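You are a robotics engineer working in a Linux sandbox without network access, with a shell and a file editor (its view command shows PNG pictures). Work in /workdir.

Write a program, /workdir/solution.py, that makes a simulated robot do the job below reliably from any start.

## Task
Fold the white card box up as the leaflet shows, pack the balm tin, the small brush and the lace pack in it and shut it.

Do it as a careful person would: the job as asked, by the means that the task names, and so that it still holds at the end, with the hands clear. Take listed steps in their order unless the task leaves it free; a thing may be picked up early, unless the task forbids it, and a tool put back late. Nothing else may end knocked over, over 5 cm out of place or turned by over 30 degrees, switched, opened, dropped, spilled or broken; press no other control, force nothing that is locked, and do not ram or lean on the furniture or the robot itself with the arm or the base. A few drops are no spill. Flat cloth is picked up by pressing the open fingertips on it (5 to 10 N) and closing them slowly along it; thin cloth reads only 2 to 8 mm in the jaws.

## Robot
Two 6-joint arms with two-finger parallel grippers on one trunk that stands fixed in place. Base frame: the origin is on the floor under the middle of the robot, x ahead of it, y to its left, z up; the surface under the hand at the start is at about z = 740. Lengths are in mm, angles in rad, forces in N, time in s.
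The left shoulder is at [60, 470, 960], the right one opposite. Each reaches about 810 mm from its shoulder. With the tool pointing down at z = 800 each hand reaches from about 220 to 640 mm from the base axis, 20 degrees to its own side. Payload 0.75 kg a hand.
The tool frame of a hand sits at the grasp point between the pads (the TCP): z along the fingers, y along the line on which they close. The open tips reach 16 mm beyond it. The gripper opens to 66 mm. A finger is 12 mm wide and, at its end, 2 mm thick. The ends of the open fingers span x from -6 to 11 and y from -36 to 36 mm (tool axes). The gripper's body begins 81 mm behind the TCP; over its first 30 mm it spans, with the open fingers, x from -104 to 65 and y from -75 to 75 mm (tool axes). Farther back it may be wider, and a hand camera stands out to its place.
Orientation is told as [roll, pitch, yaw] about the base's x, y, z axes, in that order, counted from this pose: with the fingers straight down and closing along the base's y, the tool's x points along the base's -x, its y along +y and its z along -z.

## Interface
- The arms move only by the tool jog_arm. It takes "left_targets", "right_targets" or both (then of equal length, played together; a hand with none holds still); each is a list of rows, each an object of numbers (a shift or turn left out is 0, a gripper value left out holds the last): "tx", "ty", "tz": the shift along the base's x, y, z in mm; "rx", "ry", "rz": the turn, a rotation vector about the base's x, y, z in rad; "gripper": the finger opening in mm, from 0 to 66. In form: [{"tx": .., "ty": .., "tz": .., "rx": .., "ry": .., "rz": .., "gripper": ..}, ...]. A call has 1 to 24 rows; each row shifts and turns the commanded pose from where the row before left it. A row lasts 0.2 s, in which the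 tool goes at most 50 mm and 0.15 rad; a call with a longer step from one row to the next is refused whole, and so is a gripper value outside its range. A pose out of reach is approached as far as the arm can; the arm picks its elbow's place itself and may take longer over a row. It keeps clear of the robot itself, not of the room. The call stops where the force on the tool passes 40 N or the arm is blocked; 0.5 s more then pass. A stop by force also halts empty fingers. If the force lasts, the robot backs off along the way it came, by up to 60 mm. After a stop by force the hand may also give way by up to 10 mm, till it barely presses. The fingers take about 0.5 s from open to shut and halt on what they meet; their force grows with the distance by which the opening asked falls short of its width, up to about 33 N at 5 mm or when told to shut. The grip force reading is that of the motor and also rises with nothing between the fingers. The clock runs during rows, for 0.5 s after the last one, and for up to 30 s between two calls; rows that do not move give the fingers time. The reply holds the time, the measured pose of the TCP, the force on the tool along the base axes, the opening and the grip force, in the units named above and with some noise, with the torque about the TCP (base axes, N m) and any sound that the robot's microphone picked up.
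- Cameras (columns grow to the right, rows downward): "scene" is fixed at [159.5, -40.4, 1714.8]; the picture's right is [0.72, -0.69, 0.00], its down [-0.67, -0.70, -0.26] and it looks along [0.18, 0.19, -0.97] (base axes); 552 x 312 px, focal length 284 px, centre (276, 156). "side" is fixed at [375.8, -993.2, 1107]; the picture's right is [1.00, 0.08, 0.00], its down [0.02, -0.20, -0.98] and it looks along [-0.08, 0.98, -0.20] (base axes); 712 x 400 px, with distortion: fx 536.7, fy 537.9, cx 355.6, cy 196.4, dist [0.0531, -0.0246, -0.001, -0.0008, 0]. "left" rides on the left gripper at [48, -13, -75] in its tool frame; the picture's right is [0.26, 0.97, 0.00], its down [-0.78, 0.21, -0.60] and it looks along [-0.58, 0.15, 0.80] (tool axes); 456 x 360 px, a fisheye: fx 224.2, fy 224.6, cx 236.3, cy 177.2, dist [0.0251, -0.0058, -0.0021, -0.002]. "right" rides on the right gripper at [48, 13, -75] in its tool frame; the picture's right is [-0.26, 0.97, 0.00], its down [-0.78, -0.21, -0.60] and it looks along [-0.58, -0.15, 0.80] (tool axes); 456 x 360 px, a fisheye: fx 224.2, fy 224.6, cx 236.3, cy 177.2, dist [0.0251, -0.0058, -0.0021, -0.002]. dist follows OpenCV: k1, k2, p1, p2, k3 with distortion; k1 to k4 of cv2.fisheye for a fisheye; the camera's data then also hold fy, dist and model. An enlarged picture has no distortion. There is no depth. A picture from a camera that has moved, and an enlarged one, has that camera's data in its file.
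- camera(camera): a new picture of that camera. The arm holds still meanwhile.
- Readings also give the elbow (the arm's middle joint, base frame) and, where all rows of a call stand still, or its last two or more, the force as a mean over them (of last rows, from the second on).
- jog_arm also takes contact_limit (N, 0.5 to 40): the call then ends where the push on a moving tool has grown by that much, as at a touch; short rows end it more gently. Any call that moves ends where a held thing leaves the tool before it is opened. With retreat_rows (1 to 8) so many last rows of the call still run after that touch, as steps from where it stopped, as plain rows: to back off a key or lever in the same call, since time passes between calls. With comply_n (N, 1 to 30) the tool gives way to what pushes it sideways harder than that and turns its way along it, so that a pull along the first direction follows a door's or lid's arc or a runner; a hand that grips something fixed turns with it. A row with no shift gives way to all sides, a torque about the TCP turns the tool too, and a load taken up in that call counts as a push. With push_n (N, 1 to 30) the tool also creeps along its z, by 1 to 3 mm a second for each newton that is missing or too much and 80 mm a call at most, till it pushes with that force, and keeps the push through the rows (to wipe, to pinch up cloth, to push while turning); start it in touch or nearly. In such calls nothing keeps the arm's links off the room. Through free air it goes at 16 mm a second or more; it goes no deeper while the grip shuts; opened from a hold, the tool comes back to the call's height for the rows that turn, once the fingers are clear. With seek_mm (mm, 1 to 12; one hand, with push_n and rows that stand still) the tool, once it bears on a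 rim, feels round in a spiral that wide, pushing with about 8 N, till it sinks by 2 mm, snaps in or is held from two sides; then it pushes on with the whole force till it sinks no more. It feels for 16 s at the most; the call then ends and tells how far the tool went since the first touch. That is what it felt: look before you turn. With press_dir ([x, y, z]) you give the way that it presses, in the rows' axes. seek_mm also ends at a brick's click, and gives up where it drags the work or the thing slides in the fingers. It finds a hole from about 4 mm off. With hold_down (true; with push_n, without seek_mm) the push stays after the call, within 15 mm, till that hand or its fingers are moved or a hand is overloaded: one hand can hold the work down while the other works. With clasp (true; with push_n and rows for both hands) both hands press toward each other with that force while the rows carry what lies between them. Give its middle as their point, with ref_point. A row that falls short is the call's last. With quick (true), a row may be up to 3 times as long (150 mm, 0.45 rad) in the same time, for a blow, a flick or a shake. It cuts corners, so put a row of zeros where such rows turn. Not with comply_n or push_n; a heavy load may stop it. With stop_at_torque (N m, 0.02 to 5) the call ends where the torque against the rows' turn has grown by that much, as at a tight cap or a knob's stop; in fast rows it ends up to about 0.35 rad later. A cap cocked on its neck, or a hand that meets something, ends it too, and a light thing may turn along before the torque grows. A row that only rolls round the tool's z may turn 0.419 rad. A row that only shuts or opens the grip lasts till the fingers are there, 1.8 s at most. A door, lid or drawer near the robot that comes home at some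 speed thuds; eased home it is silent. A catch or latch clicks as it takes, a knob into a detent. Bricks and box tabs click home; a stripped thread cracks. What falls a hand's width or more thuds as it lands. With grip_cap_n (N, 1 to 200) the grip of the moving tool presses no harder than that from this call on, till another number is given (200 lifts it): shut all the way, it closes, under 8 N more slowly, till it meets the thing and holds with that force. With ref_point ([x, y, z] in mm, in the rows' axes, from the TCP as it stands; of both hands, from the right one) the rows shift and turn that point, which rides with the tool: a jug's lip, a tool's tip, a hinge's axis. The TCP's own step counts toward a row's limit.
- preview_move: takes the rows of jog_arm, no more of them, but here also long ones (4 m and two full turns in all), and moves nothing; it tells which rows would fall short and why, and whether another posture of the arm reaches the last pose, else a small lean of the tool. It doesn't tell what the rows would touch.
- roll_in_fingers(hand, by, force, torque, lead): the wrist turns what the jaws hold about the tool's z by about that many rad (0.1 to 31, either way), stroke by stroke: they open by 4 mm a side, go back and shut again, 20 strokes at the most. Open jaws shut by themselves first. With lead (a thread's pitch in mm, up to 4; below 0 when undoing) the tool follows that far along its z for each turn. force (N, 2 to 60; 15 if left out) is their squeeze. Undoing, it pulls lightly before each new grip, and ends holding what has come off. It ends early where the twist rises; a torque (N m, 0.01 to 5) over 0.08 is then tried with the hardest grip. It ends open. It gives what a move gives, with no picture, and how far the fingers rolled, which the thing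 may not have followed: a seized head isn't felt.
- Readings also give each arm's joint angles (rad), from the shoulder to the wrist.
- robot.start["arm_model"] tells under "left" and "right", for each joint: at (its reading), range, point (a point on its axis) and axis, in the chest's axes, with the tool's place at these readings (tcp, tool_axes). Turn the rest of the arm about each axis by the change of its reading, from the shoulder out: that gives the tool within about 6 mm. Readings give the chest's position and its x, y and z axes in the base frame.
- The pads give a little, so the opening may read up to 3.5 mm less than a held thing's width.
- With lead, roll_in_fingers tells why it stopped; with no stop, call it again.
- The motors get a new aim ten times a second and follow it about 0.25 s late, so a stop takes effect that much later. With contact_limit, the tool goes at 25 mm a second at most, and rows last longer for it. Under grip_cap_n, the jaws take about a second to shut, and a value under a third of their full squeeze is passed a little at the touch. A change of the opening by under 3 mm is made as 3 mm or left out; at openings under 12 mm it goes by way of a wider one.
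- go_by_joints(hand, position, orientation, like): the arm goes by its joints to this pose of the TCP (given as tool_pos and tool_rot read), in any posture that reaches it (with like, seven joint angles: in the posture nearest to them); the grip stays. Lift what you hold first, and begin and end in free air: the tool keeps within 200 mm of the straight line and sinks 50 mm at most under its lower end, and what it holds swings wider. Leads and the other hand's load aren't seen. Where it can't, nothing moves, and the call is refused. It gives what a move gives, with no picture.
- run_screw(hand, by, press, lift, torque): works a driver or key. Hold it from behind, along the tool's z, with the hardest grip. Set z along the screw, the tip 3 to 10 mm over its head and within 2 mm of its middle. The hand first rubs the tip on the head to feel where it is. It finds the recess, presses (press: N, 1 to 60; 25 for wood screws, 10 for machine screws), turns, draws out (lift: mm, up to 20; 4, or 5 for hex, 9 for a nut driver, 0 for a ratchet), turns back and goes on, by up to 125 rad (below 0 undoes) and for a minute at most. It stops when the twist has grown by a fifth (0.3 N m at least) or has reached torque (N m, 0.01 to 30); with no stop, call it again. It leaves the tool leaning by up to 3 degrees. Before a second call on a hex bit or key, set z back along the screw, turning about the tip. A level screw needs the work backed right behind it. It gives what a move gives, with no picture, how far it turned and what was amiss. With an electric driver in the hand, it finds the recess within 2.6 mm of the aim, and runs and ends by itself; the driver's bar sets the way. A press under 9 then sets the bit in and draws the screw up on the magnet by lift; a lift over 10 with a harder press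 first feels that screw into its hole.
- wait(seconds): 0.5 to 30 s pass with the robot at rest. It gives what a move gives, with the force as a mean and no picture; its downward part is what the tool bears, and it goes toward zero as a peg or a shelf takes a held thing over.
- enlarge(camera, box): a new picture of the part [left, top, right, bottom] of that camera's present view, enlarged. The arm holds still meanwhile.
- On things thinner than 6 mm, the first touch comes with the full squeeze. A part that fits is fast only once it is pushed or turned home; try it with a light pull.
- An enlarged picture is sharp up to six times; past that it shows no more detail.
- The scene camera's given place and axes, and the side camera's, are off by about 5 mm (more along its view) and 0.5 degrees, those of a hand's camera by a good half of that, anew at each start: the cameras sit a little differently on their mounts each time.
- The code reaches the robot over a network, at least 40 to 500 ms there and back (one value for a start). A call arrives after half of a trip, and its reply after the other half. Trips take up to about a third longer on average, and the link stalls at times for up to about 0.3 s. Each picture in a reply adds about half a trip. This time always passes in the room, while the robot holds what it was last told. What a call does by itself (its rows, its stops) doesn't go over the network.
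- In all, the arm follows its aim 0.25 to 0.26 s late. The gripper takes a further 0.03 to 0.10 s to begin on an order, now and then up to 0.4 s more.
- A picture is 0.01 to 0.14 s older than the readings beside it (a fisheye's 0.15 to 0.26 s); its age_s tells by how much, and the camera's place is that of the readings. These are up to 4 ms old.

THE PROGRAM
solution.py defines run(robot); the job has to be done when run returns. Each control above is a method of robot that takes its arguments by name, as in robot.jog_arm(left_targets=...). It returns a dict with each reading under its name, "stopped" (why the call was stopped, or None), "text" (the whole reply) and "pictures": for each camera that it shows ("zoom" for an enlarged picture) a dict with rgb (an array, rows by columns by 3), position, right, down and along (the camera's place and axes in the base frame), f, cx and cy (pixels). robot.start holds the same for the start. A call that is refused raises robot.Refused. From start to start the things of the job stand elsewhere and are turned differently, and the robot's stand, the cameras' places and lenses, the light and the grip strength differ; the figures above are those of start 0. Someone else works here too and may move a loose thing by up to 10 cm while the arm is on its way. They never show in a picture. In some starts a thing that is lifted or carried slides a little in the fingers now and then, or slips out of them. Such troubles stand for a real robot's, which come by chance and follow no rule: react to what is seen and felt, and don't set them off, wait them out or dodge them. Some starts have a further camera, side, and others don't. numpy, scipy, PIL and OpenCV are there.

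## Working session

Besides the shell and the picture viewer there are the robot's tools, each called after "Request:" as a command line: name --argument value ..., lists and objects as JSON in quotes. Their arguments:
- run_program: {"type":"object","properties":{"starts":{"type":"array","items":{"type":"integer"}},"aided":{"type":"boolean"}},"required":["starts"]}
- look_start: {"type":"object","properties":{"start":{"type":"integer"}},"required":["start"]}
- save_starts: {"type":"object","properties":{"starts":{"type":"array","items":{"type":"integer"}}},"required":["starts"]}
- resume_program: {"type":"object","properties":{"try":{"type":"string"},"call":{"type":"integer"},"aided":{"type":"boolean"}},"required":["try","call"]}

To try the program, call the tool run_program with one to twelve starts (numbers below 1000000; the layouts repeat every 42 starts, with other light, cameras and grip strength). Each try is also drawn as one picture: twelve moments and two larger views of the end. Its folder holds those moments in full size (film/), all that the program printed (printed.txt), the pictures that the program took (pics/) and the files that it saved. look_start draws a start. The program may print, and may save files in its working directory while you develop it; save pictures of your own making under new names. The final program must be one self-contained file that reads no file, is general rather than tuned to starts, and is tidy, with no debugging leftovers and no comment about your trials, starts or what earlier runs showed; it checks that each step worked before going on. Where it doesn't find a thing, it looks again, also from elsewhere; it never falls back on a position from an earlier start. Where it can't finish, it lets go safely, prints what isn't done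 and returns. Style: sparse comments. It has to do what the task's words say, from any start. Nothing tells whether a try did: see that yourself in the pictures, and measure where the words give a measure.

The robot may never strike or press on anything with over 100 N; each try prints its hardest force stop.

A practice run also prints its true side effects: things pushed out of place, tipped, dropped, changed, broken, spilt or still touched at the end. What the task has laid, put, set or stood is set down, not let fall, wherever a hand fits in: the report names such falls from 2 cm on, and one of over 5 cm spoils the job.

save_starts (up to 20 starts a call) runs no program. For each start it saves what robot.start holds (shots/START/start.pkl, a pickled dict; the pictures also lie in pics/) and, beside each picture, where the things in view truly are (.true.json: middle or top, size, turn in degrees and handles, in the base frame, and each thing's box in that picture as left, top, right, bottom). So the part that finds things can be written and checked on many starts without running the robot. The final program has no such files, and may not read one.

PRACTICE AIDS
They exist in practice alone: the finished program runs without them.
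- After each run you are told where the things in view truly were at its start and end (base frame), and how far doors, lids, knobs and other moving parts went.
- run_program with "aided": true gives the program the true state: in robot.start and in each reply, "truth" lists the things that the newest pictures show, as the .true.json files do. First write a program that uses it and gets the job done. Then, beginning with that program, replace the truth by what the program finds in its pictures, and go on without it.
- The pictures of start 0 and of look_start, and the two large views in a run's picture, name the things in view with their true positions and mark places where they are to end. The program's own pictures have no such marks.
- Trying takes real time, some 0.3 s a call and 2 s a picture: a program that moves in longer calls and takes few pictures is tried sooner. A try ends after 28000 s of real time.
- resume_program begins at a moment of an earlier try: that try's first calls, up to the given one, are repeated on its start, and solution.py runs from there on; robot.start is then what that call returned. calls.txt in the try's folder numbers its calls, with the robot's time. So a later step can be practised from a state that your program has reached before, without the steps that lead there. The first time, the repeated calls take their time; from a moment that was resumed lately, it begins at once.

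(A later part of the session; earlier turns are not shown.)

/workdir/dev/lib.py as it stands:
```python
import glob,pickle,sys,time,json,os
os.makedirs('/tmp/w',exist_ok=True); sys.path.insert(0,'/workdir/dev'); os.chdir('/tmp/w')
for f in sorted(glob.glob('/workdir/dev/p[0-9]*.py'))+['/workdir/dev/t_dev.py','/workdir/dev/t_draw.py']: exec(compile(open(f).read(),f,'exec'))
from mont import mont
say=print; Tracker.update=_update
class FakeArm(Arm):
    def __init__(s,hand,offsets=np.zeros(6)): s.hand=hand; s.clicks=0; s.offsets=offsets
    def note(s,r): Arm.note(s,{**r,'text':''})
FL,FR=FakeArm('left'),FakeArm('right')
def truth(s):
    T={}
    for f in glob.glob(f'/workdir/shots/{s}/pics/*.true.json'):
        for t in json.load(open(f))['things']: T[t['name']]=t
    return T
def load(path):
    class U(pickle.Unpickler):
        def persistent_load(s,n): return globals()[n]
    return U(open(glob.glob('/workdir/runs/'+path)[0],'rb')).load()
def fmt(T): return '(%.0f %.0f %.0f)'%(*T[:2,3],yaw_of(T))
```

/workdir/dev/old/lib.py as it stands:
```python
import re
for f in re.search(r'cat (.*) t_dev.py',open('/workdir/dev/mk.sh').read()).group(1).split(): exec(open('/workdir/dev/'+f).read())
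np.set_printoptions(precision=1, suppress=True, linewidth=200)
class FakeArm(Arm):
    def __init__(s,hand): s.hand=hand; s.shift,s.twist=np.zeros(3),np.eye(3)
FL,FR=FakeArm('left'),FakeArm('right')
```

```bash
cd /workdir/dev; cat p40_arm.py p45_body.py p60_cell.py
```

```text
def stance(K, at, lean=0.0, pitch=0.0, flip=False, side=0.0):
    """Fingertip frame, closing along K's x and leaning toward it; the point side mm along the jaws is put at at."""
    R = turn(EY, lean) @ turn(EX, pitch) @ turn(EZ, -90) @ DOWN
    return K @ frame(R @ turn(EZ, 180 * flip), vec(*at) - side * R[:, 1])


class Arm:
    """One arm. Its poses are frames midway between the fingertips, with the joints' offsets taken out."""

    def __init__(self, robot, hand, offsets):
        self.robot, self.hand, self.offsets, self.clicks = robot, hand, offsets, 0
        self.note(robot.start)
        self.lens = self.mount = self.other = None

    def note(self, reply):
        def get(key):
            return np.array(reply[f"{self.hand}_{key}"], float)
        self.read = frame(Rotation.from_euler("xyz", get("tool_rot")).as_matrix() @ DOWN, get("tool_pos"))
        self.joints = get("joint angles")[[0, 1, 3, 4, 5, 6]]
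        self.force, self.torque = get("ft_force"), get("wrist_torque")
        self.width, self.squeeze = float(get("width")), float(get("grasp_force"))
        self.clicks += reply["text"].partition("heard")[2].split("\n")[0].count("click")

    def true(self, read):
        return chain(self.hand, self.joints + self.offsets)[0] @ inv(chain(self.hand, self.joints)[0]) @ read

    @property
    def pose(self):
        return self.true(self.read) @ TIP

    def solve(self, T):
        return joints_for(self.hand, T @ inv(TIP))

    def raw(self, T, near):
        """What the readings tell when the fingertips are at T, and the joints' true angles there."""
        q = nearest_wrist(self.solve(T), near)
        return chain(self.hand, q - self.offsets)[0] @ inv(chain(self.hand, q)[0]) @ T @ inv(TIP), q

    def picture(self):
        return View(self.robot.camera(camera=self.hand)["pictures"][self.hand])

    def send(self, rows, **options):
        for i in range(0, len(rows), 24):
            reply = self.robot.jog_arm(**{self.hand + "_targets": rows[i:i + 24]}, **options)
            self.note(reply)
            self.other.note(reply)
            if reply["stopped"]:
                return False
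        return True

    def play(self, poses, grips=None, start=None, step=38.0, swing=7.0, **options):
        """Through these poses in one go, counted from start (else from where the hand is)."""
        A, rows = self.pose if start is None else start, []
        P, q = self.raw(A, self.joints)
        for i, B in enumerate(poses):
            far, angle = gap(A, B)
            count = int(max(far / step, angle / swing)) + 1
            for k in range(count):
                Q, q = self.raw(between(A, B, (k + 1) / count), q)
                move = np.r_[Q[:3, 3] - P[:3, 3], log_rot(Q[:3, :3] @ P[:3, :3].T)]
                parts = int(max(np.linalg.norm(move[:3]) / 49, np.linalg.norm(move[3:]) / 0.148)) + 1
                row = dict(zip(("tx", "ty", "tz", "rx", "ry", "rz"), map(float, move / parts)))
                if grips is not None and grips[i] is not None:
                    row["gripper"] = float(np.clip(grips[i], 0, 66))
                rows, P = rows + [row] * parts, Q
            A = B
        return self.send(rows, **options)

    def go(self, T, grip=None, within=1.5, tries=4, **options):
        """To a pose in free air, correcting till it is there."""
        T, stops = self.tipped(T, 594), 0
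        for _ in range(tries):
            stops += not self.play([T], [grip], **options)
            if stops > 1:
                return False
            far, angle = gap(self.pose, T)
            if far < within and angle < within / 2:
                break
        return gap(self.pose, T)[0] < max(8, within)

    def loaded(self):
        return self.width > 8 and self.squeeze > 5

    def nudge(self, by, grip=None, **options):
        return self.play([frame(p=by) @ self.pose], [grip], **options)

    def grip(self, width, cap=200):
        return self.send([{"gripper": float(width)}], grip_cap_n=cap)

    def tipped(self, T, span=562.0):
        """T, leant toward the shoulder about its fingertips as far as the reach asks for."""
        axis = unit(np.cross(T[:3, 3] - SHOULDER[self.hand], EZ))
        for angle in range(0, 50, 2):
            leant = about(turn(axis, angle), T[:3, 3]) @ T
            if np.linalg.norm(apply(leant, -216 * EZ) - SHOULDER[self.hand]) < span:
                break
        return leant

    def strain(self, poses):
        """How awkward runs of poses are for the joints: 0 if easy, over 10 if they can't be done."""
        poses = np.asarray(poses)
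        q = self.solve(poses)
        q[..., 3::2] = np.unwrap(q[..., 3::2], axis=-2)
        room = np.minimum(q - JOINT_LOW, JOINT_HIGH - q).min((-1, -2))
        span = np.linalg.norm(poses[..., :3, 3] - 216 * poses[..., :3, 2] - SHOULDER[self.hand], axis=-1).max(-1)
        worst = np.max([(0.35 - room) / 0.3, (0.45 - q[..., 4].min(-1)) / 0.4, (span - 555) / 45], 0)
        return 10 * worst.clip(0) ** 2

    def travel(self, T, grip=None, height=TABLE + 130, within=4.0):
        """Up, across by the joints' way, and down to T."""
        first, top = (self.tipped(raised(P, max(0, height - P[2, 3])), 590) for P in (self.pose, T))
        poses = [first]
        start, end = nearest_wrist(self.solve(poses[0]), self.joints), self.solve(top)
        count = int(abs(end - start).max() / 0.35) + 1
        for k in range(1, count):
            R = chain(self.hand, start + (end - start) * k / count)[0][:3, :3]
            poses.append(frame(R, between(poses[0], top, k / count)[:3, 3]))
        self.play(poses + [top], [None] + [grip] * len(poses))
        if gap(self.pose, top)[0] > 30 and not self.go(top, grip, 15):
            raise Stuck(f"the {self.hand} arm is held up on its way")
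        return self.go(T, grip, within)

    def press(self, force, most=50.0, over=None):
        """Down in small steps till the reading has that force; with a frame given, the tips are kept over it."""
        while self.force[2] < force and most > 0:
            step = float(np.clip((force + 1 - self.force[2]) / (4 if self.force[2] < 7 else 6), 0.7, 4.0))
            most -= step
            x, y = (0, 0) if over is None else ((over - self.pose)[:2, 3] / 2).clip(-1.5, 1.5)
            if not self.send([{"tx": float(x), "ty": float(y), "tz": -step}]):
                return False
        if self.force[2] > force + 7:
            self.send([{"tz": float(self.force[2] - force - 3) / 6}])
        return most > 0

    def slide(self, T, force):
        """Along the table to T, keeping up the press."""
        for _ in range(int(gap(self.pose, T)[0] / 25 + gap(self.pose, T)[1] / 8) + 4):
            far, angle = gap(self.pose, T)
            if far < 3 and angle < 1.5:
                break
            B = between(self.pose, T, 1 / max(1, far / 25, angle / 8))
            B[2, 3] = self.pose[2, 3] + np.clip((self.force[2] - force) / 4, -2, 3)
            if not self.play([B], step=9, swing=3):
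                return False
        return True


def block(x, y, h, step=14.0):
    axes = [np.linspace(a, b, int(np.ceil((b - a) / step)) + 1) for a, b in (x, y, (-h[1], -h[0]))]
    P = np.stack(np.meshgrid(*axes), -1).reshape(-1, 3)
    return P[((P == P.min(0)) | (P == P.max(0))).any(1)]


BODY = np.vstack([block((-30, 30), (-75, 75), (97, 121)), block((-112, -30), (-24, 24), (106, 158)),
                  block((30, 68), (-36, 36), (76, 120)), block((-36, 36), (-36, 36), (121, 250), 20)])


def gripper(opening):
    """Points on the gripper's surface, in the fingertip frame."""
    h = np.arange(0, 97, 8.0)
    wide, thick = np.interp(h, (0, 20, 62), (5, 10, 30)), np.interp(h, (0, 62), (2, 26))
    fingers = [np.stack([a * wide, b * (opening / 2 + c * thick), -h], 1)
               for a in (-1, 0, 1) for b in (-1, 1) for c in (0, 1)]
    return np.vstack(fingers + [BODY])


def clearance(P, Q):
    return cKDTree(P).query(Q)[0].min()


BOX = np.eye(4)


class Move:
    """One way to do a step: frames that a hand passes through, with its opening and a price on top."""

    def __init__(self, arm, poses, opening, price=0.0, **how):
        self.arm, self.poses, self.opening, self.price = arm, np.array(poses), opening, price
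        self.__dict__.update(how)

    def points(self, least=0.0):
        hand = gripper(self.opening)
        return np.vstack([apply(T, hand[-hand[:, 2] >= least]) for T in self.poses])

    def underside(self):
        P = self.points()
        P = P[np.argsort(P[:, 2])]
        return P[np.unique(np.round(P[:, 0] / 16) + 1000 * np.round(P[:, 1] / 16), return_index=True)[1]]


def spread_over(places, points):
    return points @ places[:, :3, :3].swapaxes(1, 2) + places[:, None, :3, 3]


def nearness(tree, points, room):
    return (max(0, room - tree.query(points, distance_upper_bound=room)[0].min()) / (room / 4)) ** 2


def keep_off(moves, points, room=8.0, least=60.0):
    """Adds a price to each move for bringing the hand, from so far above its tips on, near to these points."""
    tree = cKDTree(points)
    for move in moves:
        move.price += nearness(tree, move.points(least), room)
    return moves


def alone(moves):
    return [(0, move) for move in moves]


def together(first, second):
    trees, points = [cKDTree(move.points()) for move in first], [move.points() for move in second]
    return [(nearness(tree, P, 32), a, b) for a, tree in zip(first, trees) for b, P in zip(second, points)]


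def pins(arm, xs, ys, angles):
    """Ways to hold the box down with two fingertips; of the given rows, earlier ones hold better."""
    moves = [Move(arm, [stance(BOX, (x, y, HALF), 0, pitch * HANDED[arm.hand], flip)], 60, pitch / 40 + abs(y - ys[0]) / 40)
             for x, y, pitch, flip in grid(xs, ys, (12, 22, 32), (0, 1))]
    card = card_points(angles)
    return sorted(keep_off(moves, card[card[:, 2] > 10], 8, 0), key=lambda move: move.price)[:36]


class Cell:
    """The two arms and what they know of the bench."""

    def __init__(self, robot):
        self.robot, self.box, self.bench, self.things, self.loose = robot, Tracker(), None, {}, list(THINGS)
        self.left, self.right = self.arms = [Arm(robot, hand, self.box.x[PART[hand]]) for hand in SHOULDER]
        self.left.other, self.right.other = self.right, self.left

    def park(self, *arms):
        for arm in arms:
            T = frame(DOWN, (270, -470 * HANDED[arm.hand], TABLE + 360))
            if gap(arm.pose, T)[0] > 40:
                arm.travel(T, None, self.headroom() + 40, 30)

    def scene(self, middle=None, across=None):
        """A scene picture; with a point given, an enlarged one of so many mm round it."""
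        if middle is None:
            return View(self.robot.camera(camera="scene")["pictures"]["scene"])
        whole = View(self.robot.start["pictures"]["scene"])
        half = min(across / np.linalg.norm(whole.pose[:3, 3] - middle) * whole.focal[0], whole.h) / 2 * vec(whole.w / whole.h, 1)
        corner = (whole.project(middle) - half).clip(0, vec(whole.w, whole.h) - 2 * half)
        return View(self.robot.enlarge(camera="scene", box=[int(v) for v in (*corner, *corner + 2 * half)])["pictures"]["zoom"])

    def picture(self, arm):
        view = arm.picture()
        arm.lens = inv(arm.read) @ view.pose if arm.lens is None else arm.lens
        arm.mount = find_mount(view, arm.lens, arm.width) if arm.mount is None else arm.mount
        return view

    def overlook(self):
        """Finds the box from above, with both arms out of the way."""
        self.park(*self.arms)
        for far, angle, loose, share in ((6, 2, 0, 0.6), (25, 10, 6, 0.6), (70, 25, 12, 0.6), (25, 10, 0, 0.5)):
            self.box.moved(far, angle)
            self.box.shaken([name for name in HINGES if name != "top"], loose)
            if self.box.update(self.scene(apply(self.box.pose, (0, 55, 0)), 500 + 2 * far), None, share):
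                return
        raise Stuck("the box can't be made out")

    def look(self, arm):
        view = arm.picture()
        if self.box.update(view, arm):
            return True
        self.box.moved(20, 8)
        return self.box.update(view, arm)

    def hover(self, arm, T, grip=66):
        """Goes to a frame given on the box, and looks at the box from there."""
        for _ in range(4):
            far, angle = gap(arm.pose, self.box.pose @ T)
            if far > 100 or angle > 60:
                arm.travel(self.box.pose @ T, grip, self.headroom(), 8)
            else:
                arm.go(self.box.pose @ T, grip, 6, 2)
            if not self.look(arm):
                self.overlook()
            elif gap(arm.pose, self.box.pose @ T)[0] < 25:
                return True
        arm.travel(self.box.pose @ T, grip, self.headroom())
        return False

    def inspect(self, arm, hinge, views):
        """Looks from one of these frames after the other, till the hinge's angle is known."""
        for T in views:
            if self.bump(Move(arm, [T], 66), self.box.pose[None])[0] < 20:
                self.hover(arm, T)
                if self.box.doubt(hinge) < 3.5:
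                    return
        self.overlook()

    def headroom(self):
        return TABLE + max(110, card_points(self.box.angles)[:, 2].max() + 40)

    def calibrate(self, arm):
        """Looks at the blank from several postures, which shows the offsets of the arm's joints."""
        if arm is self.left:
            views = ((0, 70, 180, 0, 0, 0), (30, -10, 120, 35, 25, 0), (-20, 130, 130, -30, -20, 15), (0, 120, 130, 110, 0, -20),
                     (0, 0, 120, 170, -20, 0))
        else:
            views = ((0, -190, 170, 180, 0, 15), (-40, -170, 130, 140, 20, 15), (40, -170, 130, 215, -15, 15))
        for x, y, z, heading, lean, pitch in views:
            at = apply(self.box.pose, (x, y, z))[:2] - SHOULDER[arm.hand][:2]
            at = SHOULDER[arm.hand][:2] + at * min(1, 640 / np.linalg.norm(at))
            arm.travel(arm.tipped(stance(planar(*at, heading), z * EZ, lean, pitch)), 66, within=15)
            view = self.picture(arm)
            if arm.mount is not None:
                self.box.update(view, arm)
        if arm.mount is None:
            arm.mount = arm.lens

    def survey(self):
        for arm in self.arms:
            self.picture(arm)
        self.park(*self.arms)
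        whole = self.scene()
        for y in (250, 150, 350):
            self.box.moved(70, 22, planar(420, y, 0))
            if self.box.update(whole, None):
                break
        self.overlook()
        self.calibrate(self.left)
        self.overlook()
        self.chart(self.scene())

    def chart(self, whole):
        """Finds the loose things and the bare table."""
        patch = Patch(whole, self.box.camera(whole.pose, None)[0], (100, -560), (900, 840), 3.0)
        card = card_polygons(self.box.pose, self.box.angles)
        movable = patch.mask(card, 7)
        patch.on_table(patch.mask(card, 40) & ~movable)
        for name in THINGS:
            hidden = patch.known & movable
            patch.known &= ~hidden
            self.things[name] = patch.find(name, vec(450, 0), 380)[0]
            movable |= patch.mask([patch.solid(name, self.things[name])], 12)
        self.bench = Bench(patch, movable)

    def bump(self, move, places, loose=True):
        """How near a move, with its frames set on each of these places, comes to obstacles and to the table's edge."""
        P = spread_over(places, move.underside())
        high = self.bench.at(self.bench.height if loose else self.bench.fixed[1], P)
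        depth = np.where(high > 10, high + TABLE + 10 - P[..., 2], 0).max(1).clip(0)
        beyond = np.where(P[..., 2] < TABLE + 12, self.bench.front + 16 - P[..., 0], 0).max(1).clip(0)
        return (depth / 4.5) ** 2 + (beyond / 5) ** 2

    def cost(self, move, places, loose=True):
        return move.price + move.arm.strain(places[:, None] @ move.poses) + self.bump(move, places, loose)

    def rank(self, ways, places):
        """The cost of each way (a price, and a move for one hand or for each) at each place."""
        costs = {move: self.cost(move, places) for move in {move for way in ways for move in way[1:]}}
        return np.array([price + sum(costs[move] for move in moves) for price, *moves in ways])

    def choose(self, ways):
        return ways[self.rank(ways, self.box.pose[None]).argmin()][1:]

    def place_for(self, steps, later=(), angles=None, start=None):
        """The best place for the box: the steps (each a list of ways) have to go well there, the later ones should."""
        start, bench = self.box.pose if start is None else start, self.bench
        angles = self.box.angles if angles is None else angles
        yaws = np.arange(-45, 46, 9.0) if max(angles.get("sideL", 0), angles.get("sideR", 0)) > 60 else [yaw_of(start)]
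        spots = np.r_[[(*start[:2, 3], yaw_of(start))], grid(np.arange(275, 600, 15.0), np.arange(-60, 420, 15.0), yaws)]
        outline = card_points(angles, 14)
        outline = outline[outline[:, 2] < 70][::5]
        places, halfway = (np.array([planar(*p, TABLE + HALF) for p in s]) for s in (spots, (spots + spots[0]) / 2))
        room, passing = (bench.at(bench.room, spread_over(T, outline)).min(1) for T in (places, halfway))
        total = ((20 - room).clip(0) / 6) ** 2 + ((min(8, room[0]) - passing).clip(0) / 4) ** 2
        total += ((bench.front + 70 - spots[:, 0]).clip(0) / 5) ** 2 + 1.5 + np.linalg.norm(spots[:, :2] - spots[0, :2], axis=1) / 200
        total[0] = ((3 - room[0]).clip(0) / 4) ** 2
        for weight, most, group in ((1.0, np.inf, steps), (0.3, 8.0, later)):
            for ways in group:
                keep = total <= np.partition(total, min(len(total) - 1, 60))[:61].max() + 10
                places, total = places[keep], total[keep]
                total += weight * self.rank(ways, places).min(0).clip(0, most)
        DEV["total"] = total.min()
        return places[total.argmin()]

    def ready_for(self, steps, later=(), enough=0.0):
        """Shifts the box to where these steps go well, unless they cost no more than enough where it is."""
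        room = self.bench.at(self.bench.room, apply(self.box.pose, card_points(self.box.angles, 14))).min()
        if room > 3 and sum(self.rank(ways, self.box.pose[None]).min() for ways in steps) < enough:
            return False
        goal = self.place_for(steps, later)
        far, angle = gap(goal, self.box.pose)
        if far > 12 or angle > 5:
            say(now(), "shift", fmt(self.box.pose), fmt(goal), round(DEV["total"], 1))
            before = self.box.pose
            self.shift(goal)
            for name in set(self.things) - set(self.loose):
                self.things[name] = self.box.pose @ inv(before) @ self.things[name]
        return far > 12 or angle > 5

    def pin(self, move):
        """Holds the box down with two fingertips."""
        self.hover(move.arm, raised(move.poses[0], 70), move.opening)
        move.arm.go(raised(self.box.pose @ move.poses[0], 8), within=4, tries=2)
        move.arm.press(20)

    def holding(self, move):
        """Whether the hand still stands on the box; if so, its press is made good."""
        return gap(move.arm.pose, self.box.pose @ move.poses[0])[0] < 20 and move.arm.press(18, 12)

    def unpin(self, move):
        if move.arm.pose[2, 3] > TABLE + 50:
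            return
        move.arm.play([move.arm.pose @ frame(p=-25 * EZ), raised(move.arm.pose @ frame(p=-60 * EZ), 25)])

    def holds(self):
        """Ways to take hold of the box: by a standing side wall, or else with two fingertips on its floor."""
        moves = []
        for name, s in (("sideL", -1), ("sideR", 1)):
            for flip, pitch, y in grid((0, 1), (-30, -15, 0, 15, 30), (-15, 15)):
                T = stance(BOX, (s * 91.5, y, 24), 0, pitch, flip)
                if self.box.angles[name] > 60:
                    moves.append(Move(self.left, [T], 34, abs(pitch) / 30, wall=name))
                    moves.append(Move(self.right, [T], 34, abs(pitch) / 30, wall=name))
        if not moves:
            moves = [Move(self.left, [stance(planar(0, 0, heading, HALF), 0 * EZ, 0, pitch)], 66, abs(pitch) / 30, wall=None)
                     for heading, pitch in grid(np.arange(0, 360, 45), (-20, 0, 20))]
        return keep_off(moves, card_points(self.box.angles))

    def shift(self, goal, far=10.0, angle=4.0):
        for _ in range(3):
            off = gap(self.box.pose, goal)
            if off[0] < far and off[1] < angle:
                return
            moves = self.holds()
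            for share in (1, 0.7, 0.4):
                stop = between(self.box.pose, goal, share)
                costs = [self.cost(move, np.array([self.box.pose, stop])).sum() for move in moves]
                if min(costs) < 9:
                    break
            move = moves[int(np.argmin(costs))]
            arm, T = move.arm, move.poses[0]
            self.park(arm.other)
            self.hover(arm, raised(T, 75), move.opening)
            if move.wall:
                arm.go(self.box.pose @ T, within=3)
                arm.grip(0, 25)
                lift, first = arm.pose[2, 3] + 2 - (stop @ T)[2, 3], self.box.pose
                arm.play([raised(between(first, stop, k / 8) @ T, lift) for k in range(1, 9)], step=16, swing=4)
                arm.go(raised(stop @ T, lift), within=4, tries=2)
                self.box.moved(8, 3, arm.pose @ inv(T))
                self.box.shaken([move.wall], 3)
                arm.grip(move.opening)
            else:
                arm.go(raised(self.box.pose @ T, 8), within=4, tries=2)
                arm.press(16)
                arm.slide(stop @ T, 15)
                self.box.moved(15, 6, arm.pose @ inv(T))
            arm.nudge(75 * EZ)
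            if not self.look(arm):
                self.overlook()
            far, angle = far + 3, angle + 1
```

```bash
cd /workdir/dev; cat p64_things.py p72_front.py
```

```text
BERTHS = {"small brush": (-22, -22), "lace pack": (-30, 26), "balm tin": (50, 16)}


def body_of(name):
    """Points on a thing's surface."""
    length, width, height = THINGS[name][0]
    P = block((-length / 2, length / 2), (-width / 2, width / 2), (-height, 0), 9)
    if name == "balm tin":
        P[:, :2] *= width / 2 / np.linalg.norm(P[:, :2], axis=1, keepdims=True).clip(width / 2)
    return P


class Carrier:
    """Finds, takes and sets down the things that are to be packed."""

    def __init__(self, cell):
        self.cell = cell

    def spot(self, name, view, arm, reach):
        """Looks for a thing in a picture, round its last known place: on the table and on the box's floor."""
        cell, near = self.cell, self.cell.things[name][:3, 3]
        patch = Patch(view, cell.box.camera(view.pose, arm)[0], near[:2] - reach - 70, near[:2] + reach + 70, 1 + reach / 150)
        floor, *walls = card_polygons(cell.box.pose, cell.box.angles)
        seen = patch.known & ~patch.mask([patch.solid(n, T) for n, T in cell.things.items() if n != name], 3)
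        room = cell.bench.at(cell.bench.fixed[0], patch.xy)
        table, inside = seen & (room > 0) & ~patch.mask([floor] + walls, 4), seen & patch.mask([floor]) & ~patch.mask(walls, 2)
        bare = (room > 10) & (patch.xy[..., 0] > cell.bench.front + 15)
        pose, fit = None, 0
        for patch.known, ground, settle, lift in ((table, table & bare, patch.on_table, 0), (inside, inside, patch.on_card, 2 * HALF)):
            if ground.sum() > 200:
                settle(ground)
                found, quality = patch.find(name, near, reach)
                if DEV.get("both"): say(name, lift, fmt(found), "%.2f" % quality)
                if quality > fit:
                    pose, fit = raised(found, lift), quality
        if fit > 0.42:
            cell.things[name] = pose
        if fit: trace_thing(name, pose, fit, arm)
        return fit > 0.42

    def search(self, name):
        """Looks for a thing from above in ever wider circles, then with the hands' cameras."""
        cell = self.cell
        cell.park(*cell.arms)
        for reach in (40, 160, 400):
            if self.spot(name, cell.scene(cell.things[name][:3, 3], 2 * reach + 160), None, reach):
                return True
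        for arm in cell.arms:
            above = stance(planar(350, -130 * HANDED[arm.hand], 90), (0, 0, 260))
            arm.travel(arm.tipped(above), 66, cell.headroom(), 15)
            found = self.spot(name, arm.picture(), arm, 260)
            cell.park(arm)
            if found:
                return True
        return False

    def is_packed(self, name, slack=0.0):
        """Whether a thing lies in the box and leaves room for the lid's wings and flap."""
        x, y, _ = apply(inv(self.cell.box.pose), footprint(name, self.cell.things[name])).T
        return max(abs(x).max() - 85, -56 - y.min(), y.max() - 69) < slack

    def others(self, name):
        return np.vstack([apply(T, body_of(n)) for n, T in self.cell.things.items() if n != name])

    def round_about(self, name):
        box = self.cell.box
        card = apply(box.pose, card_points(box.angles))
        return np.r_[self.others(name), card[card[:, 2] > TABLE + 5]]

    def grasps(self, name):
        """Ways to hold a thing, in its own frame, priced for taking it where it lies."""
        here, best = self.cell.things[name], []
        headings = np.arange(0, 360, 30) if name == "balm tin" else (90, 270)
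        near = cKDTree(apply(inv(here), self.round_about(name)))
        for arm in self.cell.arms:
            for lean, pitch in grid(vec(-1, 0, 1) * (5 if name == "small brush" else 12), (-30, -15, 0, 15, 30)):
                moves = [Move(arm, [stance(planar(0, 0, heading, 0), (0, 0, 1 + abs(lean) / 2 + abs(pitch) / 12), lean, pitch)], 60,
                              (lean / 7) ** 2 + (pitch / 22) ** 2, heading=heading) for heading in headings]
                for move in moves:
                    move.price = self.cell.cost(move, here[None], False)[0] + nearness(near, move.points(), 5)
                best += sorted(moves, key=lambda move: move.price)[:2]
        return sorted(best, key=lambda move: move.price)[:40]

    def stowing(self, name):
        """Ways to set a thing down at its berth in the box."""
        moves = []
        for grasp in self.grasps(name):
            for heading in (90, 270):
                berth = planar(*BERTHS[name], heading - grasp.heading, HALF)
                moves.append(Move(grasp.arm, berth @ grasp.poses, THINGS[name][0][1] + 6, grasp.price, grasp=grasp, berth=berth))
        box = self.cell.box
        return alone(keep_off(keep_off(moves, card_points(box.angles), 6, 20), apply(inv(box.pose), self.others(name)), 3, 0))

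    def into_box(self, name):
        move, = self.cell.choose(self.stowing(name))
        return move.grasp, self.cell.box.pose @ move.berth

    def aside(self, name, keep_out, closer=False):
        """The grasp and the free spot that together cost least."""
        goals, prices = self.free_spots(name, keep_out, closer)
        options = [(prices + self.cell.cost(move, goals, False), move) for move in self.grasps(name)[:20]]
        costs, move = min(options, key=lambda option: option[0].min())
        return move, goals[costs.argmin()]

    def free_spots(self, name, keep_out, closer):
        """Places on the bare table, clear of the other things and of the given outlines, and their prices."""
        bench, here = self.cell.bench, self.cell.things[name]
        spots = grid(np.arange(bench.front + 45, 700, 18.0), np.arange(-380, 420, 18.0), np.arange(0, 360, 30.0))
        spots = spots[bench.at(bench.room, spots) > 30]
        places = np.array([planar(*p) for p in spots])
        rim = block(*[(-a / 2, a / 2) for a in vec(*THINGS[name][0][:2]) + (0, 30)], (0, 0), 20)
        P = spread_over(places, rim)
        room = np.minimum(bench.at(bench.room, P), P[..., 0] - bench.front - 8).min(1)
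        room = np.minimum(room, cKDTree(np.r_[self.others(name), keep_out][:, :2]).query(P[..., :2])[0].min(1) - 14)
        reach = np.min([np.linalg.norm(spots[:, :2] - at[:2], axis=1) for at in SHOULDER.values()], 0)
        way = np.linalg.norm(spots[:, :2] - (self.cell.box.pose if closer else here)[:2, 3], axis=1)
        prices = ((14 - room).clip(0) / 5) ** 2 + (way + 2.5 * (reach - 540).clip(0)) / (40 if closer else 170)
        keep = np.argsort(prices)[:500]
        return places[keep], prices[keep]

    def take(self, name, planner):
        """Picks a thing up for the goal that the planner gives; tells the grasp and the goal."""
        cell, width, sought = self.cell, THINGS[name][0][1], False
        for _ in range(8):
            here = cell.things[name]
            move, goal = planner()
            arm, T = move.arm, move.poses[0]
            cell.park(arm.other)
            arm.travel(raised(here @ T, 70), 66, cell.headroom(), 6)
            sought = not self.spot(name, arm.picture(), arm, 50) and not sought
            if sought:
                if not self.search(name):
                    raise Stuck(f"the {name} can't be found")
                continue
            turned = (yaw_of(cell.things[name]) - yaw_of(here) + 90) % 180 - 90
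            cell.things[name] = frame(turn(EZ, yaw_of(here) + turned * (name != "balm tin")), cell.things[name][:3, 3])
            if gap(here, cell.things[name])[0] > 25 or gap(here, cell.things[name])[1] > 20:
                continue
            here = cell.things[name]
            arm.go(raised(here @ T, 26), min(66, width + 24), 2)
            if arm.go(raised(here @ T, 6), within=2.5, tries=2):
                arm.press(7, 14, here @ T)
            if arm.pose[2, 3] < (here @ T)[2, 3] + 5:
                arm.grip(0, 25)
                trace("taken", arm, here)
                if arm.loaded() and arm.width < width + 5:
                    return arm, inv(here) @ arm.pose, goal
                arm.grip(66)
            arm.nudge(70 * EZ)
        raise Stuck(f"the {name} can't be picked up")

    def height_between(self, name, start, goal):
        """How high a thing has to be lifted on its way, for its own sake and for the hand's."""
        bench, P, reach = self.cell.bench, self.round_about(name), THINGS[name][0][0] / 2
        line = np.linspace(start[:2, 3], goal[:2, 3], 30)
        spare = np.interp(cKDTree(line).query(P[:, :2])[0], (reach + 12, reach + 40, 130, 150), (0, 90, 90, 300))
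        fixed = bench.at(bench.fixed[1], line[:, None] + grid(*[(-reach / 2, 0, reach / 2)] * 2))
        return max(10, min(fixed.max(), 80), (P[:, 2] - TABLE - spare).max()) + 13

    def carry(self, name, planner):
        """Moves a thing to the planner's goal; False if it is lost on the way."""
        arm, T, goal = self.take(name, planner)
        level = TABLE + T[2, 3] + self.height_between(name, self.cell.things[name], goal)
        T[:2, 3] -= (T[:2, 3] @ unit(T[:2, 1])) * unit(T[:2, 1])
        last, down = arm.pose, goal @ T
        for move in (lambda: arm.go(raised(last, level - last[2, 3]), within=4, tries=3),
                     lambda: arm.travel(raised(down, level - down[2, 3]), None, level, 3),
                     lambda: arm.go(raised(down, 13), within=2.5, tries=3),
                     lambda: arm.press(max(arm.force[2], 2) + 5, 24, down)):
            move()
            trace("carried", arm, goal)
            if not arm.loaded():
                say(now(), "LOST", name)
                arm.nudge(40 * EZ, 66)
                return False
        self.cell.things[name] = goal
        arm.grip(max(arm.width, THINGS[name][0][1] - 3) + 8)
        arm.play([arm.pose @ frame(p=-25 * EZ), raised(arm.pose @ frame(p=-50 * EZ), 40)])
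        return True

    def clear(self, keep_out):
        """Sets aside the things that lie near these points."""
        cell, tree = self.cell, cKDTree(keep_out[:, :2])
        for name in sorted(THINGS, key=lambda n: cell.things[n][1, 3]):
            for _ in range(4):
                if tree.query(footprint(name, cell.things[name])[:, :2])[0].min() > 14:
                    break
                self.carry(name, lambda: self.aside(name, keep_out))
                self.search(name)


LOCKED = {"front": 90, "top": 79, "inner": 100, "sideL": 89, "sideR": 89, "fearL": 90, "fearR": 90}
SPRUNG = {"front": 58, "top": 38, "inner": 70, "sideL": 82, "sideR": 82}


def on_front(front, over, along, out=HALF):
    """A point on the inner wall's outer face, in the front crease's frame."""
    return (on_panel(49, front) + on_panel(6.9, front + over / 2) + on_panel(along, front + over)
            + on_panel(out, front + over - 90))


class Front:
    """Raises the front wall, rolls the inner wall over the ears and presses its tabs home."""
    CREASE = planar(56, -71.5, 90, 0)

    def __init__(self, cell):
        self.cell, self.arm, self.helper = cell, cell.right, cell.left

    def local(self, move, at, lean, opening=0.0):
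        return stance(self.CREASE, at, lean, -move.pitch * lean, False, opening / 2)

    def hand(self, *step):
        return self.cell.box.pose @ self.local(self.move, *step)

    def ways(self, angles):
        """The rolling hand's move, with the other hand's hold on the floor and its press on the wall's top."""
        holds, ways = pins(self.helper, (-15, -25, -35), (0, 12, 25), angles), []
        presses = [Move(self.helper, [stance(BOX, (-79, -66, 52), -lean, pitch, True)], 0, (10 - lean) / 10 + (pitch + 15) ** 2 / 150)
                   for lean, pitch in grid((10, 3), (-20, -30))]
        for pitch in (0, 0.3):
            roll = Move(self.arm, [], 30, 2 * pitch, pitch=pitch)
            roll.poses = np.array([self.local(roll, *step) for step in (
                ((-66, 0, 22), -24), ((0, 0, 78), -8), ((-74, 0, 62), -33, 54), ((-5, 0, 70), -45, 54), ((33, 0, 40), -20, 36),
                ((8.5, 0, 18), 0, 10))])
            pairs = sorted(together([Move(self.arm, roll.poses[:-1], 30)], holds), key=lambda pair: pair[0] + pair[2].price)
            ways += [(first + second, roll, hold, press) for first, _, hold in pairs[:8]
                     for second, _, press in together([Move(self.arm, roll.poses[-1:], 10)], presses)]
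        return ways

    def follow(self, steps):
        """Steps of (place of the inner tip, lean, opening)."""
        self.arm.play([self.hand(*step) for step in steps], [step[2] for step in steps], step=16, grip_cap_n=30)

    def lift_wall(self, front, over):
        """Takes the inner wall between the pads, and with it breaks the front wall's crease."""
        arm, slope = self.arm, np.clip(front + over, 66, 100)

        def holding(angle, along=24.0):
            upright = np.interp(angle, (front, 90), (slope, 83))
            return self.hand(on_front(angle, upright - angle, along, 0), upright - 90)
        aside = frame(p=self.cell.box.pose[:3, 1] * (front + over - slope) / 3)
        arm.go(aside @ holding(front, 70), 44, 4)
        arm.go(aside @ holding(front, 27), within=2.5, tries=3)
        arm.play([holding(front)] * 2, [20, 6])
        arm.grip(0, 30)
        trace("under", arm)
        for angles in np.array_split(np.linspace(front, 90, 13)[1:], 4):
            arm.play([holding(angle) for angle in angles])
            trace("lifted", arm)
        arm.play([holding(angle) for angle in (80, 65, 50)])
        arm.play([holding(50)] * 2 + [holding(50, 75)], [36] * 3)

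    def raise_wall(self, front, over):
        """With the inner finger on the inner wall or, if that is bent far over, with the outer one on the front wall."""
        def pushing(share):
            angle = front + share * (86 - front)
            at = on_front(angle, over + share * (60 - over), 30 + 8 * share) if over < 70 else on_panel(36, angle) + (35, 0, 37)
            return at, np.interp(share, (0, 0.7), (-33 if over < 70 else -45, -45)), 54
        at, lean, _ = pushing(0)
        self.arm.go(self.hand(at + (-35, 0, 20), lean, 54), 54, 5, 2)
        self.arm.go(self.hand(at - 18 * EX, lean, 54), within=3, tries=3)
        for shares in np.array_split(np.linspace(0, 1, 9), 3):
            self.follow([pushing(share) for share in shares])
            trace("raised", self.arm)

    def tip(self):
        return apply(inv(self.cell.box.pose @ self.CREASE) @ self.arm.pose, EY * self.arm.width / 2)

    def roll_over(self, pin):
        """One finger rolls the inner wall down while the other backs the front wall; True if they end on three layers."""
        arm = self.arm
        for over in range(70, 165, 10):
            at = on_front(87, over, np.interp(over, (60, 110), (38, 30)))
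            lean = np.interp(over, (60, 90, 120, 160), (-45, -32, -20, 0))
            opening = (at[0] + np.interp(over, (70, 130), (6, 3))) / np.cos(np.radians(lean))
            for _ in range(3):
                self.follow([(at, lean, opening)])
                if self.tip()[2] < at[2] + 4 or arm.force[2] > 20:
                    break
            trace("over %d" % over, arm)
            if over == 130:
                self.cell.unpin(pin)
        self.follow([((8.5, 0, 22), 0, 10)])
        arm.grip(0, 12)
        trace("squeezed", arm)
        return arm.width > 4.5

    def lock(self, press):
        """Presses on the wall's top till both tabs click."""
        box, helper = self.cell.box, self.helper
        box.moved(6, 3)
        for name, angle in {**LOCKED, "top": 58, "inner": 121}.items():
            box.expect(name, angle, 2)
        helper.go(box.pose @ press.poses[0] @ frame(p=-70 * EZ), 50, 6, 2)
        self.cell.look(helper)
        T, clicks = box.pose @ press.poses[0], helper.clicks
        helper.go(raised(T, 14), 0, 1.5)
        for force in (16, 28, 32, 35, 38):
            if helper.clicks < clicks + 2 and helper.press(force, 20, T) and force > 20:
                self.arm.send([{"tz": -2.5}])
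                trace("ridge", helper)
        helper.play([T @ frame(p=-70 * EZ)])
        return helper.clicks >= clicks + 2

    def fold(self, rounds=6):
        cell, box, pin = self.cell, self.cell.box, None
        for _ in range(rounds):
            if pin is None:
                cell.ready_for([self.ways(box.angles)])
                self.move, pin, press = cell.choose(self.ways(box.angles))
                cell.park(self.arm)
                cell.pin(pin)
            cell.hover(self.arm, self.local(self.move, (-113, 0, 80), -15), 44)
            front, over = box.angles["front"], box.angles["top"] + box.angles["inner"]
            say(now(), "front est %.0f %.0f" % (front, over), changes())
            if not cell.holding(pin):
                cell.unpin(pin)
                pin = None
            elif front < 30:
                self.lift_wall(front, over)
                box.moved(5, 2)
                box.expect("front", 35, 15)
                box.expect("inner", 35, 20)
            else:
                self.raise_wall(front, over)
                locked = self.roll_over(pin) and self.lock(press)
                pin = None
                self.arm.grip(50)
                self.arm.nudge(70 * EZ)
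                for name, angle in (LOCKED if locked else SPRUNG).items():
                    box.expect(name, angle, 1.5 if locked else 4 if name == "top" else 14)
                cell.overlook()
                if box.angles["front"] > 84:
                    return
        raise Stuck("the front wall doesn't lock")
```

```bash
cd /workdir/dev; cat lg.py; cat f.sh; ls ../runs | tail -30; python3 lg.py 057_start5 left 1283 1312
```

```text
# lg run hand i0 i1: readings per call
exec(open('lib.py').read())
L=pickle.load(open(glob.glob('/workdir/runs/'+sys.argv[1])[0]+'/log.pkl','rb')); h=sys.argv[2]
for i in range(int(sys.argv[3]),int(sys.argv[4])+1):
    n,r=L[i]; k=r['kw']
    if h+'_tool_pos' not in r: print(i,n,k.get('camera','')); continue
    rows=k.get(h+'_targets'); 
    if rows is None and n=='jog_arm': continue
    a=FakeArm(h); a.note(r); z=a.read[:3,2]
    d=np.sum([[x.get(c,0) for c in ('tx','ty','tz')] for x in rows or [{}]],0)
    print(i,len(rows or []),d.round(0),'g',[x['gripper'] for x in rows or [] if 'gripper' in x][-1:],'->',(a.pose[:3,3]-(0,0,740)).round(0),'tilt %.0f'%np.degrees(np.arccos(-z[2])),'w%.1f g%.0f'%(a.width,a.squeeze),a.force.round(0),(r['stopped'] or '')[26:60])
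# f.sh run from to
grep -v -E "look [lrs] ok|held thing" /workdir/runs/$1/out.txt | sed -n "/${2:-.}/,/${3:-ZZZ}/p" | cut -c1-${4:-160}
055_start1
055_start16
055_start21
055_start3
055_start6
055_start8
056_start0
056_start1
056_start16
056_start20
056_start28
056_start3
056_start35
056_start5
056_start6
056_start7
056_start8
056_start9
057_start10
057_start11
057_start13
057_start14
057_start2
057_start20
057_start3
057_start35
057_start4
057_start5
057_start6
057_start7
1283 1 [-1.  2. -3.] g [] -> [243.   0.  55.] tilt 25 w0.0 g18 [ 2. -3. 17.] 
1284 1 [-1.  2. -2.] g [] -> [243.  -0.  55.] tilt 25 w0.0 g19 [ 2. -1. 21.] 
1285 1 [-1.  2. -1.] g [] -> [243.   0.  55.] tilt 26 w0.0 g19 [ 3. -5. 19.] 
1286 1 [-1.  2. -2.] g [] -> [243.   0.  55.] tilt 26 w0.0 g18 [ 2. -4. 21.] 
1287 1 [-1.  2. -1.] g [] -> [243.   1.  55.] tilt 26 w0.0 g18 [  3. -10.  16.] 
1288 1 [-1.  2. -2.] g [] -> [243.   1.  55.] tilt 27 w0.0 g18 [ 3. -7. 22.] 
1289 1 [-1.  2. -1.] g [] -> [243.   1.  55.] tilt 27 w0.0 g18 [ 3. -8. 22.] 
1290 1 [-1.  2. -2.] g [] -> [243.   1.  55.] tilt 27 w0.0 g18 [ 2. -6. 23.] 
1291 1 [-1.  2. -2.] g [] -> [243.   1.  55.] tilt 27 w0.0 g18 [ 2. -5. 24.] 
1292 1 [-1.  2. -2.] g [] -> [243.   1.  55.] tilt 27 w0.0 g19 [ 2. -5. 24.] 
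1293 1 [-1.  2. -2.] g [] -> [243.   1.  55.] tilt 27 w0.0 g19 [ 3. -5. 24.] 
1294 1 [-1.  2. -2.] g [] -> [243.   1.  55.] tilt 27 w0.0 g19 [ 2. -5. 24.] 
1295 1 [-1.  2. -2.] g [] -> [243.   1.  55.] tilt 27 w0.0 g19 [ 2. -5. 23.] 
1296 1 [-1.  2. -2.] g [] -> [243.   1.  55.] tilt 27 w0.0 g18 [ 2. -5. 23.] 
1297 1 [-0.  2. -2.] g [] -> [243.   1.  55.] tilt 27 w0.0 g18 [ 2. -6. 24.] 
1298 1 [-0.  2. -2.] g [] -> [243.   1.  55.] tilt 27 w0.0 g19 [ 3. -5. 24.] 
1299 1 [-0.  2. -2.] g [] -> [242.   1.  55.] tilt 27 w0.0 g19 [ 2. -5. 23.] 
1300 1 [-0.  2. -2.] g [] -> [242.   1.  55.] tilt 27 w0.0 g18 [ 2. -5. 23.] 
1301 1 [-0.  2. -2.] g [] -> [242.   1.  55.] tilt 27 w0.0 g18 [ 1. -4. 24.] 
1302 1 [-0.  2. -2.] g [] -> [242.   1.  55.] tilt 27 w0.0 g18 [ 3. -4. 23.] 
1303 1 [-0.  2. -2.] g [] -> [242.   1.  55.] tilt 27 w0.0 g19 [ 1. -5. 23.] 
1304 1 [-0.  2. -2.] g [] -> [242.   1.  55.] tilt 27 w0.0 g18 [ 1. -4. 23.] 
1305 1 [-0.  2. -2.] g [] -> [242.   1.  55.] tilt 27 w0.0 g18 [ 1. -3. 23.] 
1306 1 [-0.  2. -2.] g [] -> [242.   1.  55.] tilt 27 w0.0 g18 [ 1. -4. 23.] 
1307 1 [-0.  2. -2.] g [] -> [242.   2.  54.] tilt 27 w0.0 g19 [ 1. -4. 23.] 
1308 1 [-0.  2. -2.] g [] -> [242.   2.  54.] tilt 27 w0.0 g18 [ 2. -3. 23.] 
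1309 1 [-0.  2. -2.] g [] -> [242.   2.  54.] tilt 27 w0.0 g18 [ 0. -3. 24.] 
1310 1 [-0.  2. -2.] g [] -> [242.   2.  54.] tilt 27 w0.0 g18 [ 1. -4. 23.] 
1311 1 [-0.  2. -2.] g [] -> [242.   2.  54.] tilt 27 w0.0 g18 [ 1. -2. 23.] 
1312 1 [-0.  2. -2.] g [] -> [242.   2.  54.] tilt 27 w0.0 g19 [ 0. -2. 23.] 
```

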